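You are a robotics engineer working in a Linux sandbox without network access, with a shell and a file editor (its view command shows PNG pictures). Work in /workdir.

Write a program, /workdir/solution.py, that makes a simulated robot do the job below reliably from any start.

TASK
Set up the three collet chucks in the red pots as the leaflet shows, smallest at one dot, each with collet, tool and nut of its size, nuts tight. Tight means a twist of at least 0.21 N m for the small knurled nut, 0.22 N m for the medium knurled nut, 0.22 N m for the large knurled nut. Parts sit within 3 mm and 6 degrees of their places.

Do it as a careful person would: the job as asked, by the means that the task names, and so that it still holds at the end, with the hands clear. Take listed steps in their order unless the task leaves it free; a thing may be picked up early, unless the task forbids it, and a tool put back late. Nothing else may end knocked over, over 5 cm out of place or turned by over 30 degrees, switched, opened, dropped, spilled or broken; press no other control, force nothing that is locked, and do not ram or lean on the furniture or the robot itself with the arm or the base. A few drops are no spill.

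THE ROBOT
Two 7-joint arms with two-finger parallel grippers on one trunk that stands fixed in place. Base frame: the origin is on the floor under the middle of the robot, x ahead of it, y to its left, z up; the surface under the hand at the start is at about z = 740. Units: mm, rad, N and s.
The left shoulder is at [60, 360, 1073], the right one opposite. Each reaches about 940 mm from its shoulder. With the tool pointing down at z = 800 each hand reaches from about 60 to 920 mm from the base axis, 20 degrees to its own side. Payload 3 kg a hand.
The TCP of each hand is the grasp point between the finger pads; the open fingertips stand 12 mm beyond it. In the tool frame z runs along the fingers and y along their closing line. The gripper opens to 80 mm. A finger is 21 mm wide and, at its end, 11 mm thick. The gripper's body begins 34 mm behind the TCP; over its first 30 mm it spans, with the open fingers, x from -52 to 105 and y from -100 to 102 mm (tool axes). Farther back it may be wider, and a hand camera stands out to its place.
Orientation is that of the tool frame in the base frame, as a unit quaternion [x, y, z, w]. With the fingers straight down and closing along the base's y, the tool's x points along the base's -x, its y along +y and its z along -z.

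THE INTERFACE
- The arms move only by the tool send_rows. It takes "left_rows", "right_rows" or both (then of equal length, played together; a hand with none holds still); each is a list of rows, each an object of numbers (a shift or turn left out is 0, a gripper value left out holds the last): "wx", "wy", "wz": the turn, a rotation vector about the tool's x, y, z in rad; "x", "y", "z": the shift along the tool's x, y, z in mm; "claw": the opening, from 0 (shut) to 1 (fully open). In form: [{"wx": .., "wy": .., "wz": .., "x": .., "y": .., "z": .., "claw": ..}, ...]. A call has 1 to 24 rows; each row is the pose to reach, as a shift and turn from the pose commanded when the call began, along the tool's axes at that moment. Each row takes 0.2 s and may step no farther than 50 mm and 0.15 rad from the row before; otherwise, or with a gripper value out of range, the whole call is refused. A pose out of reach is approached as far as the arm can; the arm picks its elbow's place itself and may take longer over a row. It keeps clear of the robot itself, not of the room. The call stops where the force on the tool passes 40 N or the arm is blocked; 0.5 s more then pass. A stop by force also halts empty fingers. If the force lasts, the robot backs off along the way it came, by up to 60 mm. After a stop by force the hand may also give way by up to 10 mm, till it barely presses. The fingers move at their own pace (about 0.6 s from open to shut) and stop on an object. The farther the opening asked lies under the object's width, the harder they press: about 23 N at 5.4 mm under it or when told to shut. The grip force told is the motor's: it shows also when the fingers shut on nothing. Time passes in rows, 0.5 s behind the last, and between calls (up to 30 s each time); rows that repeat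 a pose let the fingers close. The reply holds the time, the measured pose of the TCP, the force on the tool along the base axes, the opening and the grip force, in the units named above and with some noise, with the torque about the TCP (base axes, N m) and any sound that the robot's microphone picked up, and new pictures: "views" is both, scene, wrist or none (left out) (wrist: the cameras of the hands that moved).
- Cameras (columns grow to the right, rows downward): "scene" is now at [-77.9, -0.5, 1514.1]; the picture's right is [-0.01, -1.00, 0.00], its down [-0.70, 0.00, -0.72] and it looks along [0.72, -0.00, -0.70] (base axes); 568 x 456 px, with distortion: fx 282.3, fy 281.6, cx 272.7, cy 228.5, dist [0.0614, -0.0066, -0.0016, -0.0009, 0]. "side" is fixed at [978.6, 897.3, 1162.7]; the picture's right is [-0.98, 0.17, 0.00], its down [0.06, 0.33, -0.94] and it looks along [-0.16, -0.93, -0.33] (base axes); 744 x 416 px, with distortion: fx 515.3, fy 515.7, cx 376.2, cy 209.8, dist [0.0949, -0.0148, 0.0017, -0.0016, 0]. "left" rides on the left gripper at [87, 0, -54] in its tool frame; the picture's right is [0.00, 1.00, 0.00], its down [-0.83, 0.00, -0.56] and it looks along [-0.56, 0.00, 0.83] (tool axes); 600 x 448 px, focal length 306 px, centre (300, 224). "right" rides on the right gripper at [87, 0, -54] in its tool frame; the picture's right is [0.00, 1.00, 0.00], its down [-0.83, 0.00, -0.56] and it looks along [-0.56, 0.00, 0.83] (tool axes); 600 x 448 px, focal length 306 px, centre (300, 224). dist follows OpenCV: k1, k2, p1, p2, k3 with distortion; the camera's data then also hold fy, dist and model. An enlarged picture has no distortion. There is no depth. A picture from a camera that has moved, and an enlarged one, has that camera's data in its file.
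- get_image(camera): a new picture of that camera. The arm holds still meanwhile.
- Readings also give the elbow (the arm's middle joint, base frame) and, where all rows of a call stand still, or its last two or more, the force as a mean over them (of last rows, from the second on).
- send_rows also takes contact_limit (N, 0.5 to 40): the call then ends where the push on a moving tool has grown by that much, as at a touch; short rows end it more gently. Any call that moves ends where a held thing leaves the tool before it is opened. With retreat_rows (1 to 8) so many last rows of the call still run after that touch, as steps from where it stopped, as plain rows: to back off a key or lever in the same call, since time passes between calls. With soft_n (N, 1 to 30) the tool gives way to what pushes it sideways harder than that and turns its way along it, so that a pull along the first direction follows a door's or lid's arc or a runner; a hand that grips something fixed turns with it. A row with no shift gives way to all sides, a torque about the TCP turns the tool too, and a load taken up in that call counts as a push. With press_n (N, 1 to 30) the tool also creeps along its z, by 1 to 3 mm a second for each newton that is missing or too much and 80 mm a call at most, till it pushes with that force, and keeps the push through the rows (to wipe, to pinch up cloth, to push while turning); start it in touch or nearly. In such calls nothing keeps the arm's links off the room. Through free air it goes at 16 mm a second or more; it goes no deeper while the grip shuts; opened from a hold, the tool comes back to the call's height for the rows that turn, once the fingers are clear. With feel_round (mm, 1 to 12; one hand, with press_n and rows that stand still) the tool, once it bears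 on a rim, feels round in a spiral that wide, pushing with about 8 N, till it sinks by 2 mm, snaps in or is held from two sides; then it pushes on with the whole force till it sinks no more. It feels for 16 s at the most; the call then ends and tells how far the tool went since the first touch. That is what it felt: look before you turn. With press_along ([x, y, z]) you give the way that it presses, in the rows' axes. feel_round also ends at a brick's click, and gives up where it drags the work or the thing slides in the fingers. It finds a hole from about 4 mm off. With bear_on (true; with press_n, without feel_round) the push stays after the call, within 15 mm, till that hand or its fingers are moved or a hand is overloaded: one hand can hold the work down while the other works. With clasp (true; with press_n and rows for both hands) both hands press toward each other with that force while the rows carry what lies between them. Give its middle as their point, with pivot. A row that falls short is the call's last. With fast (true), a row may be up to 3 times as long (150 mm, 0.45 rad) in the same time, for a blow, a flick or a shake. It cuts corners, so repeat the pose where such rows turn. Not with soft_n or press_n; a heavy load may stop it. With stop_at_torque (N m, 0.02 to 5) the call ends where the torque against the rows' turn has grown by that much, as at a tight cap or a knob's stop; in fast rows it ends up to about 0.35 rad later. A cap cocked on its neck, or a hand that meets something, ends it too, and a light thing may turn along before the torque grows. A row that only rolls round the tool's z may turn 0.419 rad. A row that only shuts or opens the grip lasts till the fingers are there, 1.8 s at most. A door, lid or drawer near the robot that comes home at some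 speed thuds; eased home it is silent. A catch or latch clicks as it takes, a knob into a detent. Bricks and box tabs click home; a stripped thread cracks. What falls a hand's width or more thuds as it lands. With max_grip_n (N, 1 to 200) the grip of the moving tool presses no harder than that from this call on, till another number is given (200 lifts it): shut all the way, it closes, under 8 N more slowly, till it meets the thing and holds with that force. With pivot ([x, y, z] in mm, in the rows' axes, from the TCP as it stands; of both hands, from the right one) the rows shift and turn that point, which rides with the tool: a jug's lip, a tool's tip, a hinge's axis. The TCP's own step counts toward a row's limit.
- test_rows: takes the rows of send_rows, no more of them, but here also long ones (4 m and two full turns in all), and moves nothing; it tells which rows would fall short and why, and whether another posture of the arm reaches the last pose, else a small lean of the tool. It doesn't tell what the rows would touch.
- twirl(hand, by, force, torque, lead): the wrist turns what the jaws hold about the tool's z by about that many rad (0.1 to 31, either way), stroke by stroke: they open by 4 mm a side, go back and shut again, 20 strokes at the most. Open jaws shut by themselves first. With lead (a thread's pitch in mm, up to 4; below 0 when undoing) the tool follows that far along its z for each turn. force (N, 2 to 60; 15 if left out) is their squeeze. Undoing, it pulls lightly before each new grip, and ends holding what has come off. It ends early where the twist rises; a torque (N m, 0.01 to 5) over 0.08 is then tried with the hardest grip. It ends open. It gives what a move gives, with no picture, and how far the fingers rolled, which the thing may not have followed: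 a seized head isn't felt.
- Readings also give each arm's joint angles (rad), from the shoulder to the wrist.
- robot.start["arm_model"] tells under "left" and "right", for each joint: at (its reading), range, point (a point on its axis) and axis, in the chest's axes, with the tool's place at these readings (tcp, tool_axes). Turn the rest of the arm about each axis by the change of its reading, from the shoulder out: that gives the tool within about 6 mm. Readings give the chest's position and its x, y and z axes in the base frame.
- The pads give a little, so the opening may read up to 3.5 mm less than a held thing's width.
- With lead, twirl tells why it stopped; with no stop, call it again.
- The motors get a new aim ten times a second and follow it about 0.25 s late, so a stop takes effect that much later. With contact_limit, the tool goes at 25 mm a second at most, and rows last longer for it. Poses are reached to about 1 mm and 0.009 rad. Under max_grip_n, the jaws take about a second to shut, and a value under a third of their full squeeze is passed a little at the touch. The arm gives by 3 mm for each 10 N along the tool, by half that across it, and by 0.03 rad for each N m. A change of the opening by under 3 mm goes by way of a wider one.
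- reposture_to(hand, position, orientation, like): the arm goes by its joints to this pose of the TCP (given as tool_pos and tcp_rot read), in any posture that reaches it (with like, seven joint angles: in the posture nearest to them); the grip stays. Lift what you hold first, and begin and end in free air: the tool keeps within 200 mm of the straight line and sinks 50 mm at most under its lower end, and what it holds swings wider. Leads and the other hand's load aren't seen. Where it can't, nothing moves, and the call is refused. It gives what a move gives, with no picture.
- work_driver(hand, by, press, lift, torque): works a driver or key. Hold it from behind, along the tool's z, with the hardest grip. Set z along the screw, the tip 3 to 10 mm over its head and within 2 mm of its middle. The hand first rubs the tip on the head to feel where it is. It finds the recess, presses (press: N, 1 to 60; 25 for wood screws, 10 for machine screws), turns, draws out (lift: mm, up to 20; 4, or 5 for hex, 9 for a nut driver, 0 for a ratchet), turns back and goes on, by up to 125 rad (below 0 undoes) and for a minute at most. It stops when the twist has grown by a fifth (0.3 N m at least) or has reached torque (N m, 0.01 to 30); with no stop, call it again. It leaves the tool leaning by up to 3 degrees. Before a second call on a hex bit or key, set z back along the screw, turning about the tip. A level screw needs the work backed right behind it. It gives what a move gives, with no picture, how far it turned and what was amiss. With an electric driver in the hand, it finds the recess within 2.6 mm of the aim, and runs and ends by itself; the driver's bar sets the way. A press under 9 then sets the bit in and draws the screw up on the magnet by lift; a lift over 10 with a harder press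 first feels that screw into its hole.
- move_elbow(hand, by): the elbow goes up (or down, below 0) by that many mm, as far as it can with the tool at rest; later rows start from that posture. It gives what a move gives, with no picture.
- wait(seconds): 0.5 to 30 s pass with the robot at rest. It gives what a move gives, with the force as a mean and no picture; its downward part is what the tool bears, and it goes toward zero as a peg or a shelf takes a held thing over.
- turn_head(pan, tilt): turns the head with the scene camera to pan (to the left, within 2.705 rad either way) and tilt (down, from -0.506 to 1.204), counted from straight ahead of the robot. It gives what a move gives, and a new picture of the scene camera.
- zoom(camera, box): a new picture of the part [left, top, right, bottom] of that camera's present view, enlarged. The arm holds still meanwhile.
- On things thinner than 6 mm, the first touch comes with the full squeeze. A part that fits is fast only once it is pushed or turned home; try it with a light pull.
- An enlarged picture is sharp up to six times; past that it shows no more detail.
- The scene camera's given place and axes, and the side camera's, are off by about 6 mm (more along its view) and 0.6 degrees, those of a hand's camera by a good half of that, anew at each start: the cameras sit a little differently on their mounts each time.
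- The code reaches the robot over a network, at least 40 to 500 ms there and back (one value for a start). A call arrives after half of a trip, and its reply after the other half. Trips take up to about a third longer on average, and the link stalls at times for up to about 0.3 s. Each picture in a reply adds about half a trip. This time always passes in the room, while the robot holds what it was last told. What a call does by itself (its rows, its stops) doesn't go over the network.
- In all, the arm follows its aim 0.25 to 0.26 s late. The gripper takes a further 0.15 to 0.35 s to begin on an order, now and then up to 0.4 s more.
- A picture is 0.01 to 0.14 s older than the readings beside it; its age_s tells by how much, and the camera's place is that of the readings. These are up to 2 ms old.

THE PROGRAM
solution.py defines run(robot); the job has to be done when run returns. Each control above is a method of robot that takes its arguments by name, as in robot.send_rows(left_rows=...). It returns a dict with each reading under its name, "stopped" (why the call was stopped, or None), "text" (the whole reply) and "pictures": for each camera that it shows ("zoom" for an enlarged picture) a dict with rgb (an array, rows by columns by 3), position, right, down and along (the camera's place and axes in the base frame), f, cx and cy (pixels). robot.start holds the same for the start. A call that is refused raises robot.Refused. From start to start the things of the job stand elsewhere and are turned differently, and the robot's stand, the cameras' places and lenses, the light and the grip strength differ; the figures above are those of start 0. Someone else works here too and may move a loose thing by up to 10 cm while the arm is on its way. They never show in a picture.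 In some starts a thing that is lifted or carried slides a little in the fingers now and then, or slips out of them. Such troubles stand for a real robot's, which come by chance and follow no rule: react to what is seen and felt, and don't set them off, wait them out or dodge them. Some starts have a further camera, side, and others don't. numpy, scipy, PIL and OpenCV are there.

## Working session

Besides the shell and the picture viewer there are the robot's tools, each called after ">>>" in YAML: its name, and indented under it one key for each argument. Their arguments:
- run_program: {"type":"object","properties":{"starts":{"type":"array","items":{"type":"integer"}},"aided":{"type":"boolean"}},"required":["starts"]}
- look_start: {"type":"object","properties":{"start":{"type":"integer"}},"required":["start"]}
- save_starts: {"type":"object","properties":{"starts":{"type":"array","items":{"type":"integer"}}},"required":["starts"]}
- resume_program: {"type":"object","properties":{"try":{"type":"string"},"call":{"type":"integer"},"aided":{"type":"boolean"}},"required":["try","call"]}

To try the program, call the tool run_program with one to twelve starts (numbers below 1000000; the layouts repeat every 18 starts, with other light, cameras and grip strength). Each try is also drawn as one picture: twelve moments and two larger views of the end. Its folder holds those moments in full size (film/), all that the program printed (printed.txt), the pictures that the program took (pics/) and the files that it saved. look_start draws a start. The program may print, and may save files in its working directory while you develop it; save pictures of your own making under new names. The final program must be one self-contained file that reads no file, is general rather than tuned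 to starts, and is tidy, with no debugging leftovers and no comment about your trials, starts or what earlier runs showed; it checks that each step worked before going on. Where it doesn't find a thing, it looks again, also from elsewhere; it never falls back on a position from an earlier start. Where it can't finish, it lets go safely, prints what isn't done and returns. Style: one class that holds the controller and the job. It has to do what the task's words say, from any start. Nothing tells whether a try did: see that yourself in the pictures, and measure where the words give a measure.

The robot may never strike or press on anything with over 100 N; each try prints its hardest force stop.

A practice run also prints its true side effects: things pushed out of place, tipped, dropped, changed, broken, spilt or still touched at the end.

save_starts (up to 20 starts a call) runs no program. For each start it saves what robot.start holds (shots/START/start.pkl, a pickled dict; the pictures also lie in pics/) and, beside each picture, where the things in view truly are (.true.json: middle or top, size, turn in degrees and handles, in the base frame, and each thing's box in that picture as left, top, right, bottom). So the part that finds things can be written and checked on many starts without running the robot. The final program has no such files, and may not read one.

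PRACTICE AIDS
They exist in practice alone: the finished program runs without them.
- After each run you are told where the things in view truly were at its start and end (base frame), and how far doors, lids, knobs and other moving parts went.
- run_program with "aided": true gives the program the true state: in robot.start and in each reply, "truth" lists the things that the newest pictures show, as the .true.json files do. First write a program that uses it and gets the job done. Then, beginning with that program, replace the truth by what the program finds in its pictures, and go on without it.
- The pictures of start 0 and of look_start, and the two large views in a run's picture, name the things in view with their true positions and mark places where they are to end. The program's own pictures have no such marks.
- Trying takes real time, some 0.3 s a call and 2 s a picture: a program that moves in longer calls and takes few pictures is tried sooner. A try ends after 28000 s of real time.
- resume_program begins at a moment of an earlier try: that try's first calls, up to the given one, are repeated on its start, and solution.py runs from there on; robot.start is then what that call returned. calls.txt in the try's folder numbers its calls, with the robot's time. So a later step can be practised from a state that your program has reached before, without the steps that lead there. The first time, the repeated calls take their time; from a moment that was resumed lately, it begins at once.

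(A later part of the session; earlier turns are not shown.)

View /workdir/runs/044_start134/film.png

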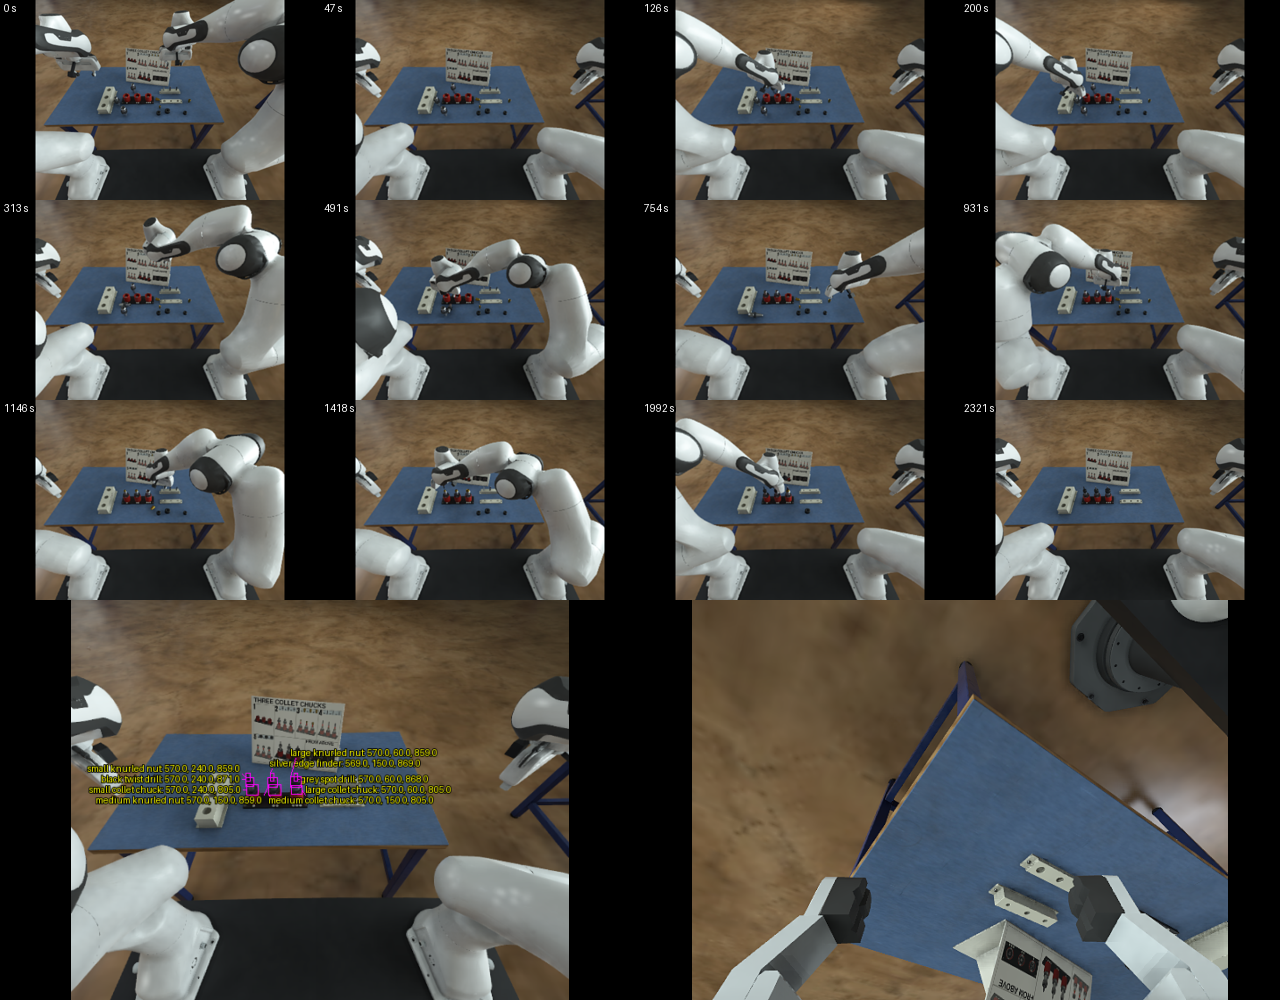

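>>> run_program:
  starts: [135,136,137,138,139,140,141,142,143]

```text
start 135: the program ran to its end; ended at 1684 s after 779 calls; force stops 0; side effects: none; picture: runs/045_start135/film.png
truly, at the start (base frame, mm): small collet chuck middle [580.0, 476.0, 791.0], turned 127.0 degrees; small gold collet middle [514.0, -182.0, 754.0], turned -147.0 degrees; black twist drill middle [660.0, -236.0, 778.0], turned -90.0 degrees; medium collet chuck middle [706.0, 444.0, 791.0], turned 26.0 degrees; medium gold collet middle [601.0, -265.0, 756.0], turned -164.0 degrees; silver edge finder middle [660.0, -124.0, 780.0], turned -50.0 degrees; large collet chuck middle [469.0, 449.0, 791.0], turned -92.0 degrees; large gold collet middle [495.0, -114.0, 757.0], turned 148.0 degrees; grey spot drill middle [660.0, -180.0, 781.0], turned -10.0 degrees; small knurled nut middle [404.0, -310.0, 751.0], turned -168.0 degrees; medium knurled nut middle [393.0, 58.0, 751.0], turned 92.0 degrees; large knurled nut middle [408.0, -207.0, 751.0], turned 34.0 degrees; leaflet middle [911.0, 46.0, 873.0], turned -79.0 degrees
truly, at the end (base frame, mm): small collet chuck middle [570.0, 190.0, 805.0], turned 90.0 degrees; small gold collet middle [569.0, 190.0, 852.0], turned -151.0 degrees; black twist drill middle [570.0, 190.0, 871.0], turned 73.0 degrees; medium collet chuck middle [570.0, 100.0, 805.0], turned 89.0 degrees; medium gold collet middle [570.0, 100.0, 850.0], turned -165.0 degrees; silver edge finder middle [570.0, 100.0, 869.0], turned -51.0 degrees; large collet chuck middle [570.0, 10.0, 805.0], turned -90.0 degrees; large gold collet middle [570.0, 10.0, 849.0], turned 147.0 degrees; grey spot drill middle [570.0, 10.0,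 868.0], turned -11.0 degrees; small knurled nut middle [570.0, 190.0, 859.0], turned 79.0 degrees; medium knurled nut middle [570.0, 100.0, 859.0], turned 74.0 degrees; large knurled nut middle [570.0, 10.0, 859.0], turned 18.0 degrees
The small nut took a twist of 0.23 N m.
The medium nut took a twist of 0.33 N m.
The large nut took a twist of 0.33 N m.
All three chucks are set up.

start 136: the program ran to its end; ended at 1573 s after 792 calls; force stops 0; side effects: none; picture: runs/045_start136/film.png
truly, at the start (base frame, mm): small collet chuck middle [665.0, 245.0, 791.0], turned -51.0 degrees; small gold collet middle [600.0, -180.0, 759.0], turned -90.0 degrees; black twist drill middle [710.0, -236.0, 778.0], turned -90.0 degrees; medium collet chuck middle [722.0, 106.0, 791.0], turned 53.0 degrees; medium gold collet middle [569.0, -241.0, 756.0], turned -18.0 degrees; silver edge finder middle [710.0, -124.0, 780.0], turned -50.0 degrees; large collet chuck middle [519.0, 242.0, 791.0], turned -124.0 degrees; large gold collet middle [535.0, -74.0, 757.0], turned 174.0 degrees; grey spot drill middle [710.0, -180.0, 781.0], turned -10.0 degrees; small knurled nut middle [507.0, -245.0, 751.0], turned 172.0 degrees; medium knurled nut middle [448.0, 24.0, 751.0], turned 92.0 degrees; large knurled nut middle [453.0, -133.0, 751.0], turned -5.0 degrees
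truly, at the end (base frame, mm): small collet chuck middle [620.0, 190.0, 805.0], turned -90.0 degrees; small gold collet middle [620.0, 190.0, 852.0], turned 10.0 degrees; black twist drill middle [619.0, 190.0, 871.0], turned -136.0 degrees; medium collet chuck middle [620.0, 100.0, 805.0], turned 90.0 degrees; medium gold collet middle [620.0, 100.0, 850.0], turned -17.0 degrees; silver edge finder middle [620.0, 100.0, 869.0], turned -48.0 degrees; large collet chuck middle [620.0, 10.0, 805.0], turned -90.0 degrees; large gold collet middle [620.0, 10.0, 849.0], turned 171.0 degrees; grey spot drill middle [620.0, 10.0, 868.0], turned -10.0 degrees; small knurled nut middle [620.0, 190.0, 859.0], turned 91.0 degrees; medium knurled nut middle [620.0, 100.0, 859.0], turned 116.0 degrees; large knurled nut middle [620.0, 10.0, 859.0], turned -21.0 degrees
The small nut took a twist of 0.23 N m.
The medium nut took a twist of 0.23 N m.
The large nut took a twist of 0.33 N m.
All three chucks are set up.

start 137: the program ran to its end; ended at 1740 s after 940 calls; force stops 0; side effects: none; picture: runs/045_start137/film.png
truly, at the start (base frame, mm): small collet chuck middle [562.0, 227.0, 780.0], turned -177.0 degrees; small gold collet middle [578.0, -230.0, 754.0], turned -142.0 degrees; black twist drill middle [610.0, -286.0, 778.0], turned -90.0 degrees; medium collet chuck middle [598.0, 81.0, 791.0], turned 147.0 degrees; medium gold collet middle [551.0, -354.0, 756.0], turned 129.0 degrees; silver edge finder middle [610.0, -174.0, 780.0], turned -50.0 degrees; large collet chuck middle [455.0, 65.0, 791.0], turned 45.0 degrees; large gold collet middle [500.0, -174.0, 762.0], turned -90.0 degrees; grey spot drill middle [610.0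, -230.0, 781.0], turned -10.0 degrees; small knurled nut middle [420.0, -256.0, 751.0], turned 17.0 degrees; medium knurled nut middle [387.0, -95.0, 751.0], turned 111.0 degrees; large knurled nut middle [396.0, -158.0, 751.0], turned -12.0 degrees; leaflet middle [795.0, -12.0, 873.0], turned -84.0 degrees
truly, at the end (base frame, mm): small collet chuck middle [520.0, 140.0, 805.0], turned 89.0 degrees; small gold collet middle [520.0, 140.0, 852.0], turned 47.0 degrees; black twist drill middle [520.0, 140.0, 871.0], turned -93.0 degrees; medium collet chuck middle [521.0, 50.0, 805.0], turned 89.0 degrees; medium gold collet middle [521.0, 50.0, 850.0], turned 136.0 degrees; silver edge finder middle [521.0, 50.0, 869.0], turned -49.0 degrees; large collet chuck middle [520.0, -40.0, 805.0], turned 91.0 degrees; large gold collet middle [520.0, -40.0, 849.0], turned -91.0 degrees; grey spot drill middle [519.0, -40.0, 868.0], turned -9.0 degrees; small knurled nut middle [520.0, 140.0, 859.0], turned -5.0 degrees; medium knurled nut middle [521.0, 50.0, 859.0], turned 77.0 degrees; large knurled nut middle [520.0, -40.0, 859.0], turned -32.0 degrees
The small nut is as tight as the fingers can turn it; they slip before its twist can be read.
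The medium nut took a twist of 0.23 N m.
the large nut may have been moved; trying again
The large nut took a twist of 0.33 N m.
All three chucks are set up.

start 138: the program ran to its end; ended at 1613 s after 813 calls; force stops 0; side effects: none; picture: runs/045_start138/film.png
truly, at the start (base frame, mm): small collet chuck middle [655.0, 103.0, 791.0], turned -128.0 degrees; small gold collet middle [468.0, -131.0, 754.0], turned -103.0 degrees; black twist drill middle [660.0, -236.0, 778.0], turned -90.0 degrees; medium collet chuck middle [720.0, 228.0, 791.0], turned 29.0 degrees; medium gold collet middle [600.0, -390.0, 756.0], turned 16.0 degrees; silver edge finder middle [660.0, -124.0, 780.0], turned -50.0 degrees; large collet chuck middle [440.0, 89.0, 791.0], turned -134.0 degrees; large gold collet middle [654.0, -19.0, 757.0], turned -129.0 degrees; grey spot drill middle [660.0, -180.0, 781.0], turned -10.0 degrees; small knurled nut middle [484.0, -293.0, 751.0], turned -136.0 degrees; medium knurled nut middle [495.0, -57.0, 751.0], turned -16.0 degrees; large knurled nut middle [402.0, -83.0, 751.0], turned -88.0 degrees
truly, at the end (base frame, mm): small collet chuck middle [570.0, 190.0, 805.0], turned -91.0 degrees; small gold collet middle [570.0, 190.0, 852.0], turned -95.0 degrees; black twist drill middle [570.0, 190.0, 871.0], turned -169.0 degrees; medium collet chuck middle [570.0, 100.0, 805.0], turned 91.0 degrees; medium gold collet middle [570.0, 100.0, 850.0], turned 15.0 degrees; silver edge finder middle [570.0, 100.0, 869.0], turned -48.0 degrees; large collet chuck middle [570.0, 10.0, 805.0], turned -90.0 degrees; large gold collet middle [570.0, 10.0, 849.0], turned -113.0 degrees; grey spot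 drill middle [570.0, 10.0, 868.0], turned -9.0 degrees; small knurled nut middle [570.0, 190.0, 859.0], turned -6.0 degrees; medium knurled nut middle [570.0, 100.0, 859.0], turned -35.0 degrees; large knurled nut middle [570.0, 10.0, 859.0], turned -106.0 degrees
The small nut is as tight as the fingers can turn it; they slip before its twist can be read.
The medium nut took a twist of 0.23 N m.
The large nut took a twist of 0.33 N m.
All three chucks are set up.

start 139: the program ran to its end; ended at 2015 s after 896 calls; force stops 0; side effects: none; picture: runs/045_start139/film.png
truly, at the start (base frame, mm): small collet chuck middle [601.0, 251.0, 791.0], turned -48.0 degrees; small gold collet middle [682.0, -206.0, 754.0], turned 26.0 degrees; black twist drill middle [760.0, -236.0, 778.0], turned -90.0 degrees; medium collet chuck middle [839.0, 274.0, 762.0], turned -110.0 degrees; medium gold collet middle [581.0, -187.0, 756.0], turned 66.0 degrees; silver edge finder middle [760.0, -124.0, 780.0], turned -50.0 degrees; large collet chuck middle [522.0, 218.0, 791.0], turned 54.0 degrees; large gold collet middle [731.0, -59.0, 757.0], turned -161.0 degrees; grey spot drill middle [760.0, -180.0, 781.0], turned -10.0 degrees; small knurled nut middle [600.0, -305.0, 751.0], turned 109.0 degrees; medium knurled nut middle [575.0, -131.0, 751.0], turned 159.0 degrees; large knurled nut middle [514.0, -199.0, 751.0], turned -112.0 degrees
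truly, at the end (base frame, mm): small collet chuck middle [670.0, 190.0, 805.0], turned -91.0 degrees; small gold collet middle [670.0, 190.0, 852.0], turned 99.0 degrees; black twist drill middle [670.0, 190.0, 871.0], turned -104.0 degrees; medium collet chuck middle [670.0, 100.0, 805.0], turned -90.0 degrees; medium gold collet middle [670.0, 100.0, 850.0], turned -38.0 degrees; silver edge finder middle [670.0, 100.0, 869.0], turned -49.0 degrees; large collet chuck middle [670.0, 10.0, 805.0], turned 91.0 degrees; large gold collet middle [670.0, 10.0, 849.0], turned -159.0 degrees; grey spot drill middle [670.0, 10.0, 868.0], turned -8.0 degrees; small knurled nut middle [670.0, 190.0, 859.0], turned 43.0 degrees; medium knurled nut middle [670.0, 100.0, 859.0], turned 168.0 degrees; large knurled nut middle [670.0, 10.0, 859.0], turned -128.0 degrees
the small tool may have been moved; trying again
The small nut is as tight as the fingers can turn it; they slip before its twist can be read.
The medium nut took a twist of 0.23 N m.
The large nut took a twist of 0.33 N m.
All three chucks are set up.

start 140: the program ran to its end; ended at 2037 s after 904 calls; force stops 0; side effects: none; picture: runs/045_start140/film.png
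truly, at the start (base frame, mm): small collet chuck middle [627.0, 83.0, 791.0], turned -65.0 degrees; small gold collet middle [581.0, -311.0, 754.0], turned 78.0 degrees; black twist drill middle [660.0, -386.0, 778.0], turned -90.0 degrees; medium collet chuck middle [691.0, 9.0, 791.0], turned 16.0 degrees; medium gold collet middle [484.0, -373.0, 756.0], turned -67.0 degrees; silver edge finder middle [660.0, -274.0, 780.0], turned -50.0 degrees; large collet chuck middle [450.0, 20.0, 791.0], turned -91.0 degrees; large gold collet middle [678.0, -175.0, 757.0], turned 91.0 degrees; grey spot drill middle [660.0, -330.0, 781.0], turned -10.0 degrees; small knurled nut middle [395.0, -473.0, 751.0], turned -17.0 degrees; medium knurled nut middle [391.0, -104.0, 751.0], turned -153.0 degrees; large knurled nut middle [391.0, -317.0, 751.0], turned 49.0 degrees; leaflet middle [883.0, 37.0, 873.0], turned -94.0 degrees
truly, at the end (base frame, mm): small collet chuck middle [570.0, 40.0, 805.0], turned -90.0 degrees; small gold collet middle [570.0, 40.0, 852.0], turned 177.0 degrees; black twist drill middle [569.0, 39.0, 871.0], turned -68.0 degrees; medium collet chuck middle [570.0, -50.0, 805.0], turned 89.0 degrees; medium gold collet middle [570.0, -50.0, 850.0], turned -48.0 degrees; silver edge finder middle [570.0, -50.0, 869.0], turned -46.0 degrees; large collet chuck middle [570.0, -140.0, 805.0], turned -90.0 degrees; large gold collet middle [570.0, -140.0, 849.0], turned 76.0 degrees; grey spot drill middle [570.0, -140.0, 868.0], turned -9.0 degrees; small knurled nut middle [570.0, 40.0, 859.0], turned -38.0 degrees; medium knurled nut middle [570.0, -50.0, 859.0], turned -158.0 degrees; large knurled nut middle [570.0, -140.0, 859.0], turned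 31.0 degrees
The small nut took a twist of 0.23 N m.
the left hand did not get through: stopped in row 10 (left hand): the held thing left the tool; the commanded pose is now the measured one; trying again
The medium nut took a twist of 0.33 N m.
The large nut took a twist of 0.33 N m.
All three chucks are set up.

start 141: the program ran to its end; ended at 1643 s after 757 calls; force stops 0; side effects: none; picture: runs/045_start141/film.png
truly, at the start (base frame, mm): small collet chuck middle [674.0, 480.0, 791.0], turned 76.0 degrees; small gold collet middle [649.0, -97.0, 754.0], turned 31.0 degrees; black twist drill middle [710.0, -186.0, 778.0], turned -90.0 degrees; medium collet chuck middle [749.0, 209.0, 791.0], turned 1.0 degrees; medium gold collet middle [636.0, -190.0, 756.0], turned -53.0 degrees; silver edge finder middle [710.0, -74.0, 780.0], turned -50.0 degrees; large collet chuck middle [488.0, 209.0, 791.0], turned 63.0 degrees; large gold collet middle [544.0, -20.0, 757.0], turned -180.0 degrees; grey spot drill middle [710.0, -130.0, 781.0], turned -10.0 degrees; small knurled nut middle [533.0, -266.0, 751.0], turned 174.0 degrees; medium knurled nut middle [448.0, -100.0, 751.0], turned 105.0 degrees; large knurled nut middle [496.0, -172.0, 751.0], turned -50.0 degrees
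truly, at the end (base frame, mm): small collet chuck middle [620.0, 240.0, 805.0], turned 89.0 degrees; small gold collet middle [620.0, 240.0, 852.0], turned 148.0 degrees; black twist drill middle [620.0, 240.0, 871.0], turned -150.0 degrees; medium collet chuck middle [620.0, 150.0, 805.0], turned 90.0 degrees; medium gold collet middle [619.0, 150.0, 850.0], turned -37.0 degrees; silver edge finder middle [619.0, 150.0, 869.0], turned 18.0 degrees; large collet chuck middle [620.0, 60.0, 805.0], turned 90.0 degrees; large gold collet middle [619.0, 60.0, 849.0], turned 179.0 degrees; grey spot drill middle [619.0, 60.0, 868.0], turned -10.0 degrees; small knurled nut middle [620.0, 240.0, 859.0], turned 113.0 degrees; medium knurled nut middle [620.0, 150.0, 859.0], turned 89.0 degrees; large knurled nut middle [620.0, 60.0, 859.0], turned -69.0 degrees
The small nut took a twist of 0.33 N m.
The medium nut took a twist of 0.33 N m.
The large nut took a twist of 0.33 N m.
All three chucks are set up.

start 142: the program ran to its end; ended at 1624 s after 868 calls; force stops 0; side effects: none; picture: runs/045_start142/film.png
truly, at the start (base frame, mm): small collet chuck middle [577.0, 442.0, 791.0], turned -27.0 degrees; small gold collet middle [565.0, -241.0, 754.0], turned 29.0 degrees; black twist drill middle [710.0, -286.0, 778.0], turned -90.0 degrees; medium collet chuck middle [723.0, 388.0, 791.0], turned -89.0 degrees; medium gold collet middle [665.0, -297.0, 756.0], turned 123.0 degrees; silver edge finder middle [710.0, -174.0, 780.0], turned -50.0 degrees; large collet chuck middle [445.0, 239.0, 791.0], turned 3.0 degrees; large gold collet middle [542.0, -89.0, 757.0], turned 69.0 degrees; grey spot drill middle [710.0,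 -230.0, 781.0], turned -10.0 degrees; small knurled nut middle [512.0, -301.0, 751.0], turned -98.0 degrees; medium knurled nut middle [457.0, -130.0, 751.0], turned -17.0 degrees; large knurled nut middle [474.0, -218.0, 751.0], turned -134.0 degrees
truly, at the end (base frame, mm): small collet chuck middle [620.0, 140.0, 805.0], turned -91.0 degrees; small gold collet middle [620.0, 140.0, 852.0], turned -73.0 degrees; black twist drill middle [620.0, 140.0, 871.0], turned -150.0 degrees; medium collet chuck middle [620.0, 50.0, 805.0], turned -91.0 degrees; medium gold collet middle [620.0, 50.0, 850.0], turned 122.0 degrees; silver edge finder middle [619.0, 50.0, 869.0], turned -51.0 degrees; large collet chuck middle [620.0, -40.0, 805.0], turned 90.0 degrees; large gold collet middle [621.0, -40.0, 849.0], turned 142.0 degrees; grey spot drill middle [621.0, -40.0, 868.0], turned -10.0 degrees; small knurled nut middle [620.0, 140.0, 859.0], turned 36.0 degrees; medium knurled nut middle [620.0, 50.0, 859.0], turned -31.0 degrees; large knurled nut middle [620.0, -40.0, 859.0], turned -152.0 degrees
the small chuck has left the fingers; trying again
the left hand did not get through: stopped in row 2 (left hand): the held thing left the tool; the commanded pose is now the measured one; trying again
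The small nut took a twist of 0.33 N m.
The medium nut took a twist of 0.33 N m.
The large nut took a twist of 0.33 N m.
All three chucks are set up.

start 143: the program ran to its end; ended at 2235 s after 1333 calls; force stops 0; side effects: none; picture: runs/045_start143/film.png
truly, at the start (base frame, mm): small collet chuck middle [359.0, 119.0, 791.0], turned -119.0 degrees; small gold collet middle [558.0, -230.0, 754.0], turned -54.0 degrees; black twist drill middle [610.0, -286.0, 778.0], turned -90.0 degrees; medium collet chuck middle [634.0, 183.0, 762.0], turned 137.0 degrees; medium gold collet middle [444.0, -312.0, 756.0], turned -11.0 degrees; silver edge finder middle [610.0, -174.0, 780.0], turned -50.0 degrees; large collet chuck middle [363.0, 416.0, 762.0], turned -173.0 degrees; large gold collet middle [350.0, -27.0, 757.0], turned -157.0 degrees; grey spot drill middle [610.0, -230.0, 781.0], turned -10.0 degrees; small knurled nut middle [420.0, -416.0, 751.0], turned 1.0 degrees; medium knurled nut middle [432.0, -141.0, 751.0], turned 168.0 degrees; large knurled nut middle [376.0, -235.0, 751.0], turned -66.0 degrees; leaflet middle [773.0, -42.0, 873.0], turned -79.0 degrees
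truly, at the end (base frame, mm): small collet chuck middle [520.0, 140.0, 805.0], turned -90.0 degrees; small gold collet middle [558.0, -230.0, 754.0], turned -54.0 degrees; black twist drill middle [610.0, -286.0, 778.0], turned -90.0 degrees; medium collet chuck middle [520.0, 50.0, 805.0], turned -90.0 degrees; medium gold collet middle [444.0, -312.0, 756.0], turned -11.0 degrees; silver edge finder middle [610.0, -174.0, 780.0], turned -50.0 degrees; large collet chuck middle [361.0, 427.0, 763.0], turned -159.0 degrees; large gold collet middle [350.0, -27.0, 757.0], turned -157.0 degrees; grey spot drill middle [610.0, -230.0, 781.0], turned -10.0 degrees; small knurled nut middle [420.0, -416.0, 751.0], turned 1.0 degrees; medium knurled nut middle [432.0, -141.0, 751.0], turned 168.0 degrees; large knurled nut middle [376.0, -235.0, 751.0], turned -66.0 degrees
the left hand did not get through: stopped in row 7 (left hand): the held thing left the tool; the commanded pose is now the measured one; trying again
the hand did not get down to the medium chuck; trying again
the large chuck did not go in; trying again
there is no place to look from; looking at the next place
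there is no place to look from; looking at the next place
there is no place to look from; looking at the next place
there is no place to look from; looking at the next place
there is no place to look from; looking at the next place
there is no place to look from; looking at the next place
there is no place to look from; looking at the next place
there is no place to look from; looking at the next place
the left hand did not get through: stopped in row 8 (left hand): the held thing left the tool; the commanded pose is now the measured one; trying again
there is no place to look from; looking at the next place
there is no place to look from; looking at the next place
Giving up: not every chuck could be set up
Not done: large chuck, small collet, medium collet, large collet, small tool, medium tool, large tool, small nut, medium nut, large nut
```

```bash
cd /workdir; md5sum solution.py; wc -l src/*.py; ls runs/045_start143; cat runs/045_start143/printed.txt | cut -c1-200 | head -80
```

```text
de44b62b62fdb07ef656542d9fe83948  solution.py
   212 src/a_head.py
    30 src/b_init.py
   359 src/c_see.py
   431 src/d_parts.py
   228 src/e_move.py
   248 src/f_plan.py
   345 src/g_job.py
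   165 src/z_debug.py
  2018 total
calls.txt
film
film.png
pics
printed.txt
solution.py
the left hand did not get through: stopped in row 7 (left hand): the held thing left the tool; the commanded pose is now the measured one; trying again
the hand did not get down to the medium chuck; trying again
the large chuck did not go in; trying again
there is no place to look from; looking at the next place
there is no place to look from; looking at the next place
there is no place to look from; looking at the next place
there is no place to look from; looking at the next place
there is no place to look from; looking at the next place
there is no place to look from; looking at the next place
there is no place to look from; looking at the next place
there is no place to look from; looking at the next place
the left hand did not get through: stopped in row 8 (left hand): the held thing left the tool; the commanded pose is now the measured one; trying again
there is no place to look from; looking at the next place
there is no place to look from; looking at the next place
Giving up: not every chuck could be set up
Not done: large chuck, small collet, medium collet, large collet, small tool, medium tool, large tool, small nut, medium nut, large nut
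```

View /workdir/runs/045_start143/film.png

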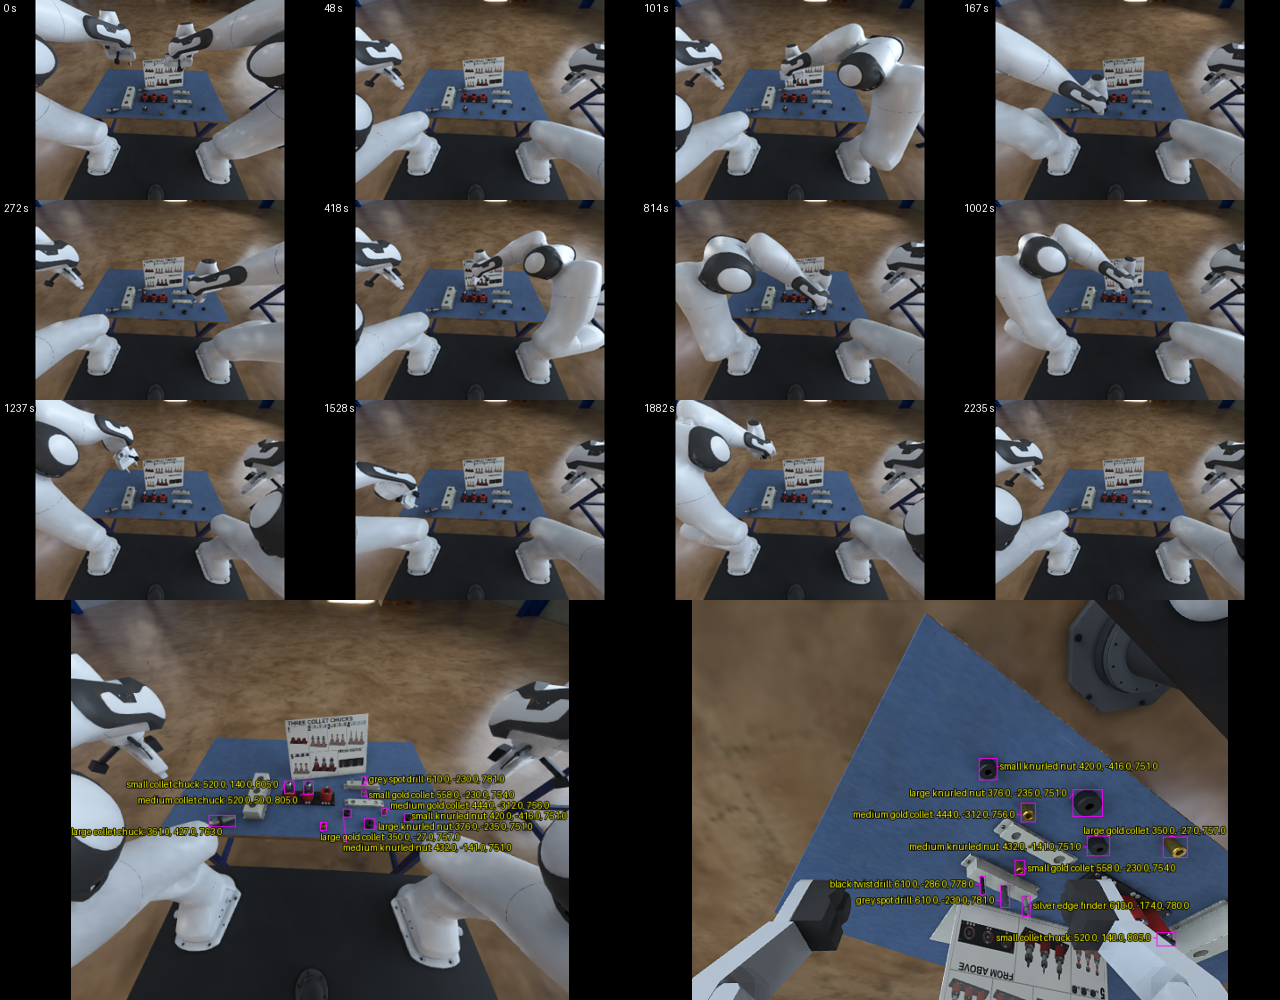

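```bash
cd /workdir; cat src/a_head.py src/b_init.py
```

```text
"""Sets up three collet chucks in the red pots: chucks, collets, tools, then nuts, tightened.

The hand cameras survey the table and are calibrated against each other and the pots. Every part
is a solid of revolution whose outline is fitted to the edges in the pictures. Grasps and paths
are chosen on a height map of what was found. Each part is handled until it is seen in its seat.
Units are mm, rad, N and s; heights in the constants count from the table.
"""
import itertools
from types import SimpleNamespace as Record

import cv2
import numpy as np
from scipy.optimize import least_squares, linear_sum_assignment
from scipy.spatial.transform import Rotation

HANDS = {'left': 1, 'right': -1}
UP, RISE = np.array([0., 0., 1.]), np.array([0., 0., 1., 0., 0., 0.])
SIZES = ('small', 'medium', 'large')
KINDS = ('chuck', 'collet', 'tool', 'nut')

# The height map and the colour votes share this grid over the work area.
CELL, CORNER, GRID = 2., np.array([150., -760.]), (760, 530)

# Fixtures.
TABLE, TABLE_COLOUR = 740., np.array([68., 90., 120.])
POT_PITCH, POT_FOOT, POT_TOP, POT_RADIUS, POT_BORE, KEY_OFFSET, KEY_HEIGHT = 90., 11.4, 63.3, 27., 16.2, 21.5, 7.
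PLATE, DOT_RADIUS, DOT_PITCH, DOT_OFFSET = (270., 85., 10.), 5.6, 15., 34.
LEAFLET_WIDTH, LEAFLET_DEPTH, LEAFLET_HEIGHT, LEAFLET_SLOPE = 420., 193., 265., np.radians(65)
RACKS = {'chuck': Record(foot=(250., 100., 5.), block=(250., 70., 58.), floor=9., pitch=85.),
         'collet': Record(foot=(190., 38., 5.), block=(160., 38., 12.), floor=5., pitch=56.),
         'tool': Record(foot=(190., 36., 5.), block=(160., 35., 32.), floor=5., pitch=56.)}

# Parts, by size.
NOSE_RADIUS, FLANGE_RADIUS, FLANGE, CHUCK_LENGTH = (11., 12.5, 16.), 23., (50.4, 66.4), 102.4
SLOT_HALF_WIDTH, SLOT_FLOOR, CHUCK_BALANCE = 8.3, 16.1, 57.
COLLET_RADIUS, COLLET_FOOT, COLLET_LENGTH = (8.5, 10.5, 13.), (5.95, 7.45, 9.65), (27.5, 31.5, 34.)
TOOL_RADIUS, TOOL_LENGTH = (4., 5., 6.), (66., 70., 72.)
NUT_RADIUS, NUT_LENGTH, NUT_TRAVEL, THREAD_PITCH = (14., 17., 21.), 22.5, 6., 1.5
# The least and most green that each part shows where the table has TABLE_COLOUR.
SHADES = {'chuck': [(25, 160)] * 3, 'collet': [(0, 255)] * 3, 'tool': [(5, 62), (62, 135), (34, 86)],
          'nut': [(5, 78)] * 3}
SEAT_TOP = {'chuck': 116.4, 'collet': 126., 'tool': 164., 'nut': 136.}
# The twist that shows a nut has met its seat, one just over what makes it tight, and the one aimed for.
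TWIST_SEATED, TWIST_TIGHT, TWIST_AIMED = .11, .23, .33
# How far above its seat a part may be let go, and how deep it goes in from the first possible touch.
EARLY = {'chuck': 1., 'collet': 5., 'tool': 5., 'nut': 1.}
ENTRY = {'chuck': lambda size: 47., 'collet': lambda size: COLLET_LENGTH[size] - 9.6,
         'tool': lambda size: TOOL_LENGTH[size] - 38., 'nut': lambda size: 50.5}
# The heights above its seat at which a part in a pot is looked for.
RISES = {'chuck': (0, 4, 7, 12), 'collet': (0, 4, 8, 14), 'tool': (0, 8, 16, 24), 'nut': (-6, -3, 0, 4, 8)}
# How a part that fell on its seat may lean there: a point on its axis, the heights of that point, and the tilts.
PERCHES = {'chuck': (45, (64, 72), (.1, .2, .35)), 'collet': (15, (119, 124, 129), np.linspace(.3, 2.8, 8)),
           'tool': (0, (117, 120, 122), (.08, .16, .24)), 'nut': (11, np.arange(127, 160, 4), (.15, .35, .6, .85, 1.1))}
# How far short of its seat a part that has slid in the fingers may stop and still be in.
DROP_IN = {'chuck': 9., 'collet': 9., 'tool': 13., 'nut': 9.}
MOVE_COST, MOST_TRIES, SEARCH_TRIES, WRING_STROKES, WRING_STOPS = 3., 15, 3, 8, 3

# The share of an outline that must lie on edges for a part to count as seen, and as plainly standing.
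SEEN, PLAIN = .28, .35
# The least length of outline that must do so, less a fifth of all in view.
LEAST_MERIT = {'chuck': 30., 'collet': 11., 'tool': 3.5, 'nut': 17.}

# The robot.
CAMERA_AT, CAMERA_PITCH, CAMERA_FOCAL = np.array([87., 0., -53.]), np.radians(34.2), 305.8
CAMERA_AXES = np.array([[0, -np.cos(CAMERA_PITCH), -np.sin(CAMERA_PITCH)], [1, 0, 0],
                        [0, -np.sin(CAMERA_PITCH), np.cos(CAMERA_PITCH)]])
PICTURE = np.array([600, 448])
PAD_HALF, PAD_AHEAD, FINGER_HALF, FINGER_AHEAD = 8.75, 3.25, 10.5, 12.
FINGER = (((0, 13), (-6, 12)), ((3, 20), (-15, -6)), ((8, 27), (-34, -15)))
BODY = (((-22, 22), (-102, 102), (-44, -34)), ((-31, 31), (-102, 102), (-108, -44)),
        ((-52, -30), (-18, 18), (-82, -42)), ((60, 110), (-15, 15), (-86, -50)), ((30, 80), (-15, 15), (-100, -68)))
BULGE_AT, BULGE_RADIUS = np.array([0., 56., -68.5]), 46.
SHOULDER, UPPER_ARM, FOREARM, FOREARM_KINK = np.array([60., 360., 1073.]), 326.6, 392.8, .21
WRIST_BACK, WRIST_ASIDE, ARM_RADIUS, ELBOW_RADIUS, ELBOW_SWAY = 207., 88., 56., 92., .5
HOUSING_ASIDE, HOUSING_RADIUS, ROLL_RANGE = 50., 70., (-3.648, 2.077)
# How far from its shoulder the hand can still turn freely, and how far it gets to the table at all.
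TURNING_REACH, REACH = 730., 870.
# Room to keep beside and under the fingers, the hand's body and the arm.
TIGHT, CLOSE = ((2, .8), (2, 1), (8, 2)), ((2, .8), (6, 2), (12, 8))
ROOMY, WIDE = ((6, .8), (14, 6), (24, 20)), ((14, 15), (24, 15), (30, 20))
YAWS = np.radians(np.arange(0, 360, 15))
# How the hand may be rolled round a lying part and skewed across it, to fit between other things.
DODGES = np.radians(list(itertools.product((0, -8, 8, -16, 16, -26, 26), (0, -10, 10, -20, 20))))
SURVEY = ((330, 380, -.3, 9), (350, 80, .1, 9), (560, 170, 1.1, 22), (600, 430, -1.57, 0),
          (740, 60, -2.6, 22), (800, 330, -2.9, 19))
SURVEY_HEIGHTS, PARK = (1130., 1170., 1150.), np.array([350., 520., 1080.])


def unit(v):
    return v / np.maximum(np.linalg.norm(v, axis=-1, keepdims=True), 1e-9)


def wrap(angle, period=2 * np.pi):
    return (angle + period / 2) % period - period / 2


def turn(vector):
    return Rotation.from_rotvec(vector).as_matrix()


def heading(azimuth):
    return np.stack([np.cos(azimuth), np.sin(azimuth), np.zeros_like(azimuth)], -1)


def tilted(tilt, azimuth):
    """The axis that is tipped from the vertical by tilt toward azimuth."""
    return heading(azimuth) * np.sin(tilt) + UP * np.cos(tilt)


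def attitude(angles):
    """Tool axes for a yaw, a lean of the fingers toward heading(yaw + pi), and a cant of their closing line."""
    return Rotation.from_euler('ZXY', np.asarray(angles)[..., [0, 2, 1]] + (0, 0, np.pi)).as_matrix()


def angles_of(axes):
    return np.stack([np.arctan2(-axes[..., 0, 1], axes[..., 1, 1]), np.arctan2(axes[..., 2, 0], -axes[..., 2, 2]),
                     np.arcsin(axes[..., 2, 1])], -1)


def solid(skin, hollow, circles, faint=()):
    """A solid of revolution: its outside upward, its inside downward, and its plain and faint circles.

    All are given as pairs of radius and height.
    """
    skin, section = np.array(skin, float), np.array(skin + hollow, float)
    rings, limbs = [], []
    for r, z in (*circles, *faint):
        count, weight = int(np.clip(2.5 * r, 16, 48)), .35 if (r, z) in faint else 1.
        rings += [(r, z, a, weight * 2 * np.pi * r / count) for a in np.arange(count) * 2 * np.pi / count]
    for (r0, z0), (r1, z1) in zip(skin, skin[1:]):
        count = int(np.hypot(r1 - r0, z1 - z0) / 2.5) * (z1 - z0 > 2)
        limbs += [(r0 + (r1 - r0) * t, z0 + (z1 - z0) * t, (r1 - r0) / (z1 - z0), side, (z1 - z0) / count)
                  for t in (np.arange(count) + .5) / max(count, 1) for side in (-1, 1)]
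    radius, length = section.max(0)
    filled = np.zeros((int(length * 4) + 9, int(radius * 8) + 17), np.uint8)
    for side in (-1, 1):
        cv2.fillPoly(filled, [np.round(section * (4 * side, 4) + (filled.shape[1] // 2, 4)).astype(np.int32)], 1)
    inside = cv2.erode(filled, np.ones((3, 3), np.uint8))[:, filled.shape[1] // 2:] > 0
    hull = np.vstack([(0, 0), skin, (0, length)])
    cloud = [(r * np.cos(a), r * np.sin(a), z) for p, q in zip(hull, hull[1:])
             for r, z in np.linspace(p, q, int(np.linalg.norm(q - p) / 1.4) + 2)
             for a in np.linspace(0, 2 * np.pi, int(4.5 * r) + 2)]
    return Record(rings=np.array(rings), limbs=np.array(limbs).reshape(-1, 5), inside=inside,
                  skin=skin, cloud=np.array(cloud), radius=radius, length=length)


def box(x, y, z, step):
    """Points on the faces of a box."""
    grid = np.stack(np.meshgrid(*[np.linspace(a, b, int(np.ceil(abs(b - a) / step)) + 1) for a, b in (x, y, z)]), -1)
    points = grid.reshape(-1, 3)
    return points[((points == points.min(0)) | (points == points.max(0))).any(1)]


def ball(radius, count):
    """Points spread evenly over a sphere."""
    return radius * tilted(np.arccos(np.linspace(-1, 1, count))[:, None], np.arange(count) * 2.4)


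def placed(points, pose):
    """Points of a solid's own frame, in the frame that its pose is given in."""
    first = unit(np.cross(pose.axis, (.36, .48, .8)))
    return pose.foot + points @ np.stack([first, np.cross(pose.axis, first), pose.axis])


def shape_of(kind, size):
    nose, collet, tool = NOSE_RADIUS[size], COLLET_RADIUS[size], TOOL_RADIUS[size]
    if kind == 'chuck':
        (low, high), top, r = FLANGE, CHUCK_LENGTH, FLANGE_RADIUS
        flange = [(r, low + .6), (r, low + 6.8), (r, high - 5.2), (r, high - .7)]
        crown = [(nose, high), (nose, top - 11.2), (nose, top - .7), (nose - .9, top)]
        bore = [(collet, top - .7), (.77 * collet, top - 1.87 * collet)]
        return solid([(8.8, 0), (15.9, low - 2), (15.9, low), *flange, *crown],
                     [(collet + .7, top), *bore, (0, bore[1][1]), (0, 0)], [(8.8, 0), *flange, *crown, *bore])
    if kind == 'collet':
        top = COLLET_LENGTH[size]
        foot, crown = (COLLET_FOOT[size], .3), [(collet, top - 1.6), (collet - 1.25, top)]
        bore = [(tool + .2, top - .8), (tool + .2, 0)]
        skin = [(foot[0] - .3, 0), foot, (collet, top - 11), *crown]
        return solid(skin, [(tool + 1, top), *bore], [foot, *crown, *bore])
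    if kind == 'tool':
        top, tool = TOOL_LENGTH[size], tool - .1
        stepped = [(tool, top - 17.5), (tool, top - 8.8), (2, top - 8.6), (2, top)]
        tip = ([(tool, top - 2.4)], stepped, [(tool, top - 5.5)])[size]
        plain, fluted = (tip, []) if tip is stepped else ([], tip)
        return solid([(tool, 0), *tip, (0, top)], [(0, 0)], [(tool, 0), *plain], fluted)
    r, top = NUT_RADIUS[size] - .15, NUT_LENGTH
    skin = [(r - .4, 0), (r, .4), (r, top - 2.3), (r - 2.15, top)]
    hole = [(tool + .85, top - .9), (tool + .85, top - 3.6)]
    return solid(skin, [(tool + 1.7, top), *hole, (nose, top - 3.6), (nose, 0)], [*skin[1:], *hole, (nose, 0)])


def grips_of(kind, size):
    """Where a part can be held: height of the pads' middle, width, and least and most slant of the hand in degrees."""
    if kind == 'chuck':
        return (85., 2 * NOSE_RADIUS[size], 0, 90), (np.mean(FLANGE), 2 * FLANGE_RADIUS, 50, 130)
    if kind == 'collet':
        length, width = COLLET_LENGTH[size], 2 * COLLET_RADIUS[size]
        return (length - 1.5, width, 0, 100), (length - 7, width, 0, 180)
    if kind == 'tool':
        length, width = TOOL_LENGTH[size], 2 * TOOL_RADIUS[size]
        return (length - 18, width, 0, 120), (length / 2, width, 50, 130)
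    return (NUT_LENGTH - .8, 2 * NUT_RADIUS[size], 0, 50), (NUT_LENGTH / 2, 2 * NUT_RADIUS[size], 0, 180)


class Trouble(Exception):
    """A step did not go as planned."""


# A fit that finds nothing to work on in its pictures ends a step just as trouble does.
FAULTS = (Trouble, ValueError, cv2.error)


class Fitter:
    """The controller and the job."""

    def __init__(self, robot):
        self.robot = robot
        self.state = dict(robot.start)
        self.mount, self.mount_weight = {hand: np.zeros(6) for hand in HANDS}, None
        self.table_colour = dict.fromkeys(HANDS, TABLE_COLOUR)
        self.pots, self.row, self.holes = None, 0., {}
        self.bench = self.leaflet = self.first_survey = self.survey_height = None
        self.ground = np.zeros(GRID, np.float32)
        self.heights = self.layers = self.widened = None
        self.parts = {(kind, size): Record(kind=kind, size=size, name=f'{SIZES[size]} {kind}',
                                           shape=shape_of(kind, size), grips=grips_of(kind, size), pose=None,
                                           first=None, done=False, doubtful=False, jammed=False, failed=[],
                                           tries=0, setbacks=0)
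                      for kind in KINDS for size in range(3)}
        self.spots, self.looks, self.carrying, self.lots = [], [], None, np.random.default_rng(0)
        wall, mouth = [(POT_RADIUS, 0), (POT_RADIUS, POT_TOP - POT_FOOT)], (POT_BORE, POT_TOP - POT_FOOT)
        self.pot_shape = solid(wall, [mouth, (9, 3), (0, 3), (0, 0)], [*wall, mouth])
        self.finger = np.vstack([box((-FINGER_HALF, FINGER_HALF), *extent, 4.) for extent in FINGER])
        collar = [np.c_[radius * heading(YAWS)[:, :2], np.full(len(YAWS), -back)]
                  for radius in (45, 68, 90) for back in (108, 140)]
        bulges = [BULGE_AT * (1, side, 1) + ball(BULGE_RADIUS, 260) for side in (-1, 1)]
        body = np.vstack([box(*extent, 10.) for extent in BODY] + collar + bulges)
        self.body = body[np.linalg.norm(abs(body) - abs(BULGE_AT), axis=1) > BULGE_RADIUS - 1]
        inner = -tilted(np.arcsin(np.linspace(0, .9, 70) ** .5)[:, None], np.arange(70) * 2.4)
        self.bowl = np.vstack([inner, heading(YAWS)])
        self.chart()
```

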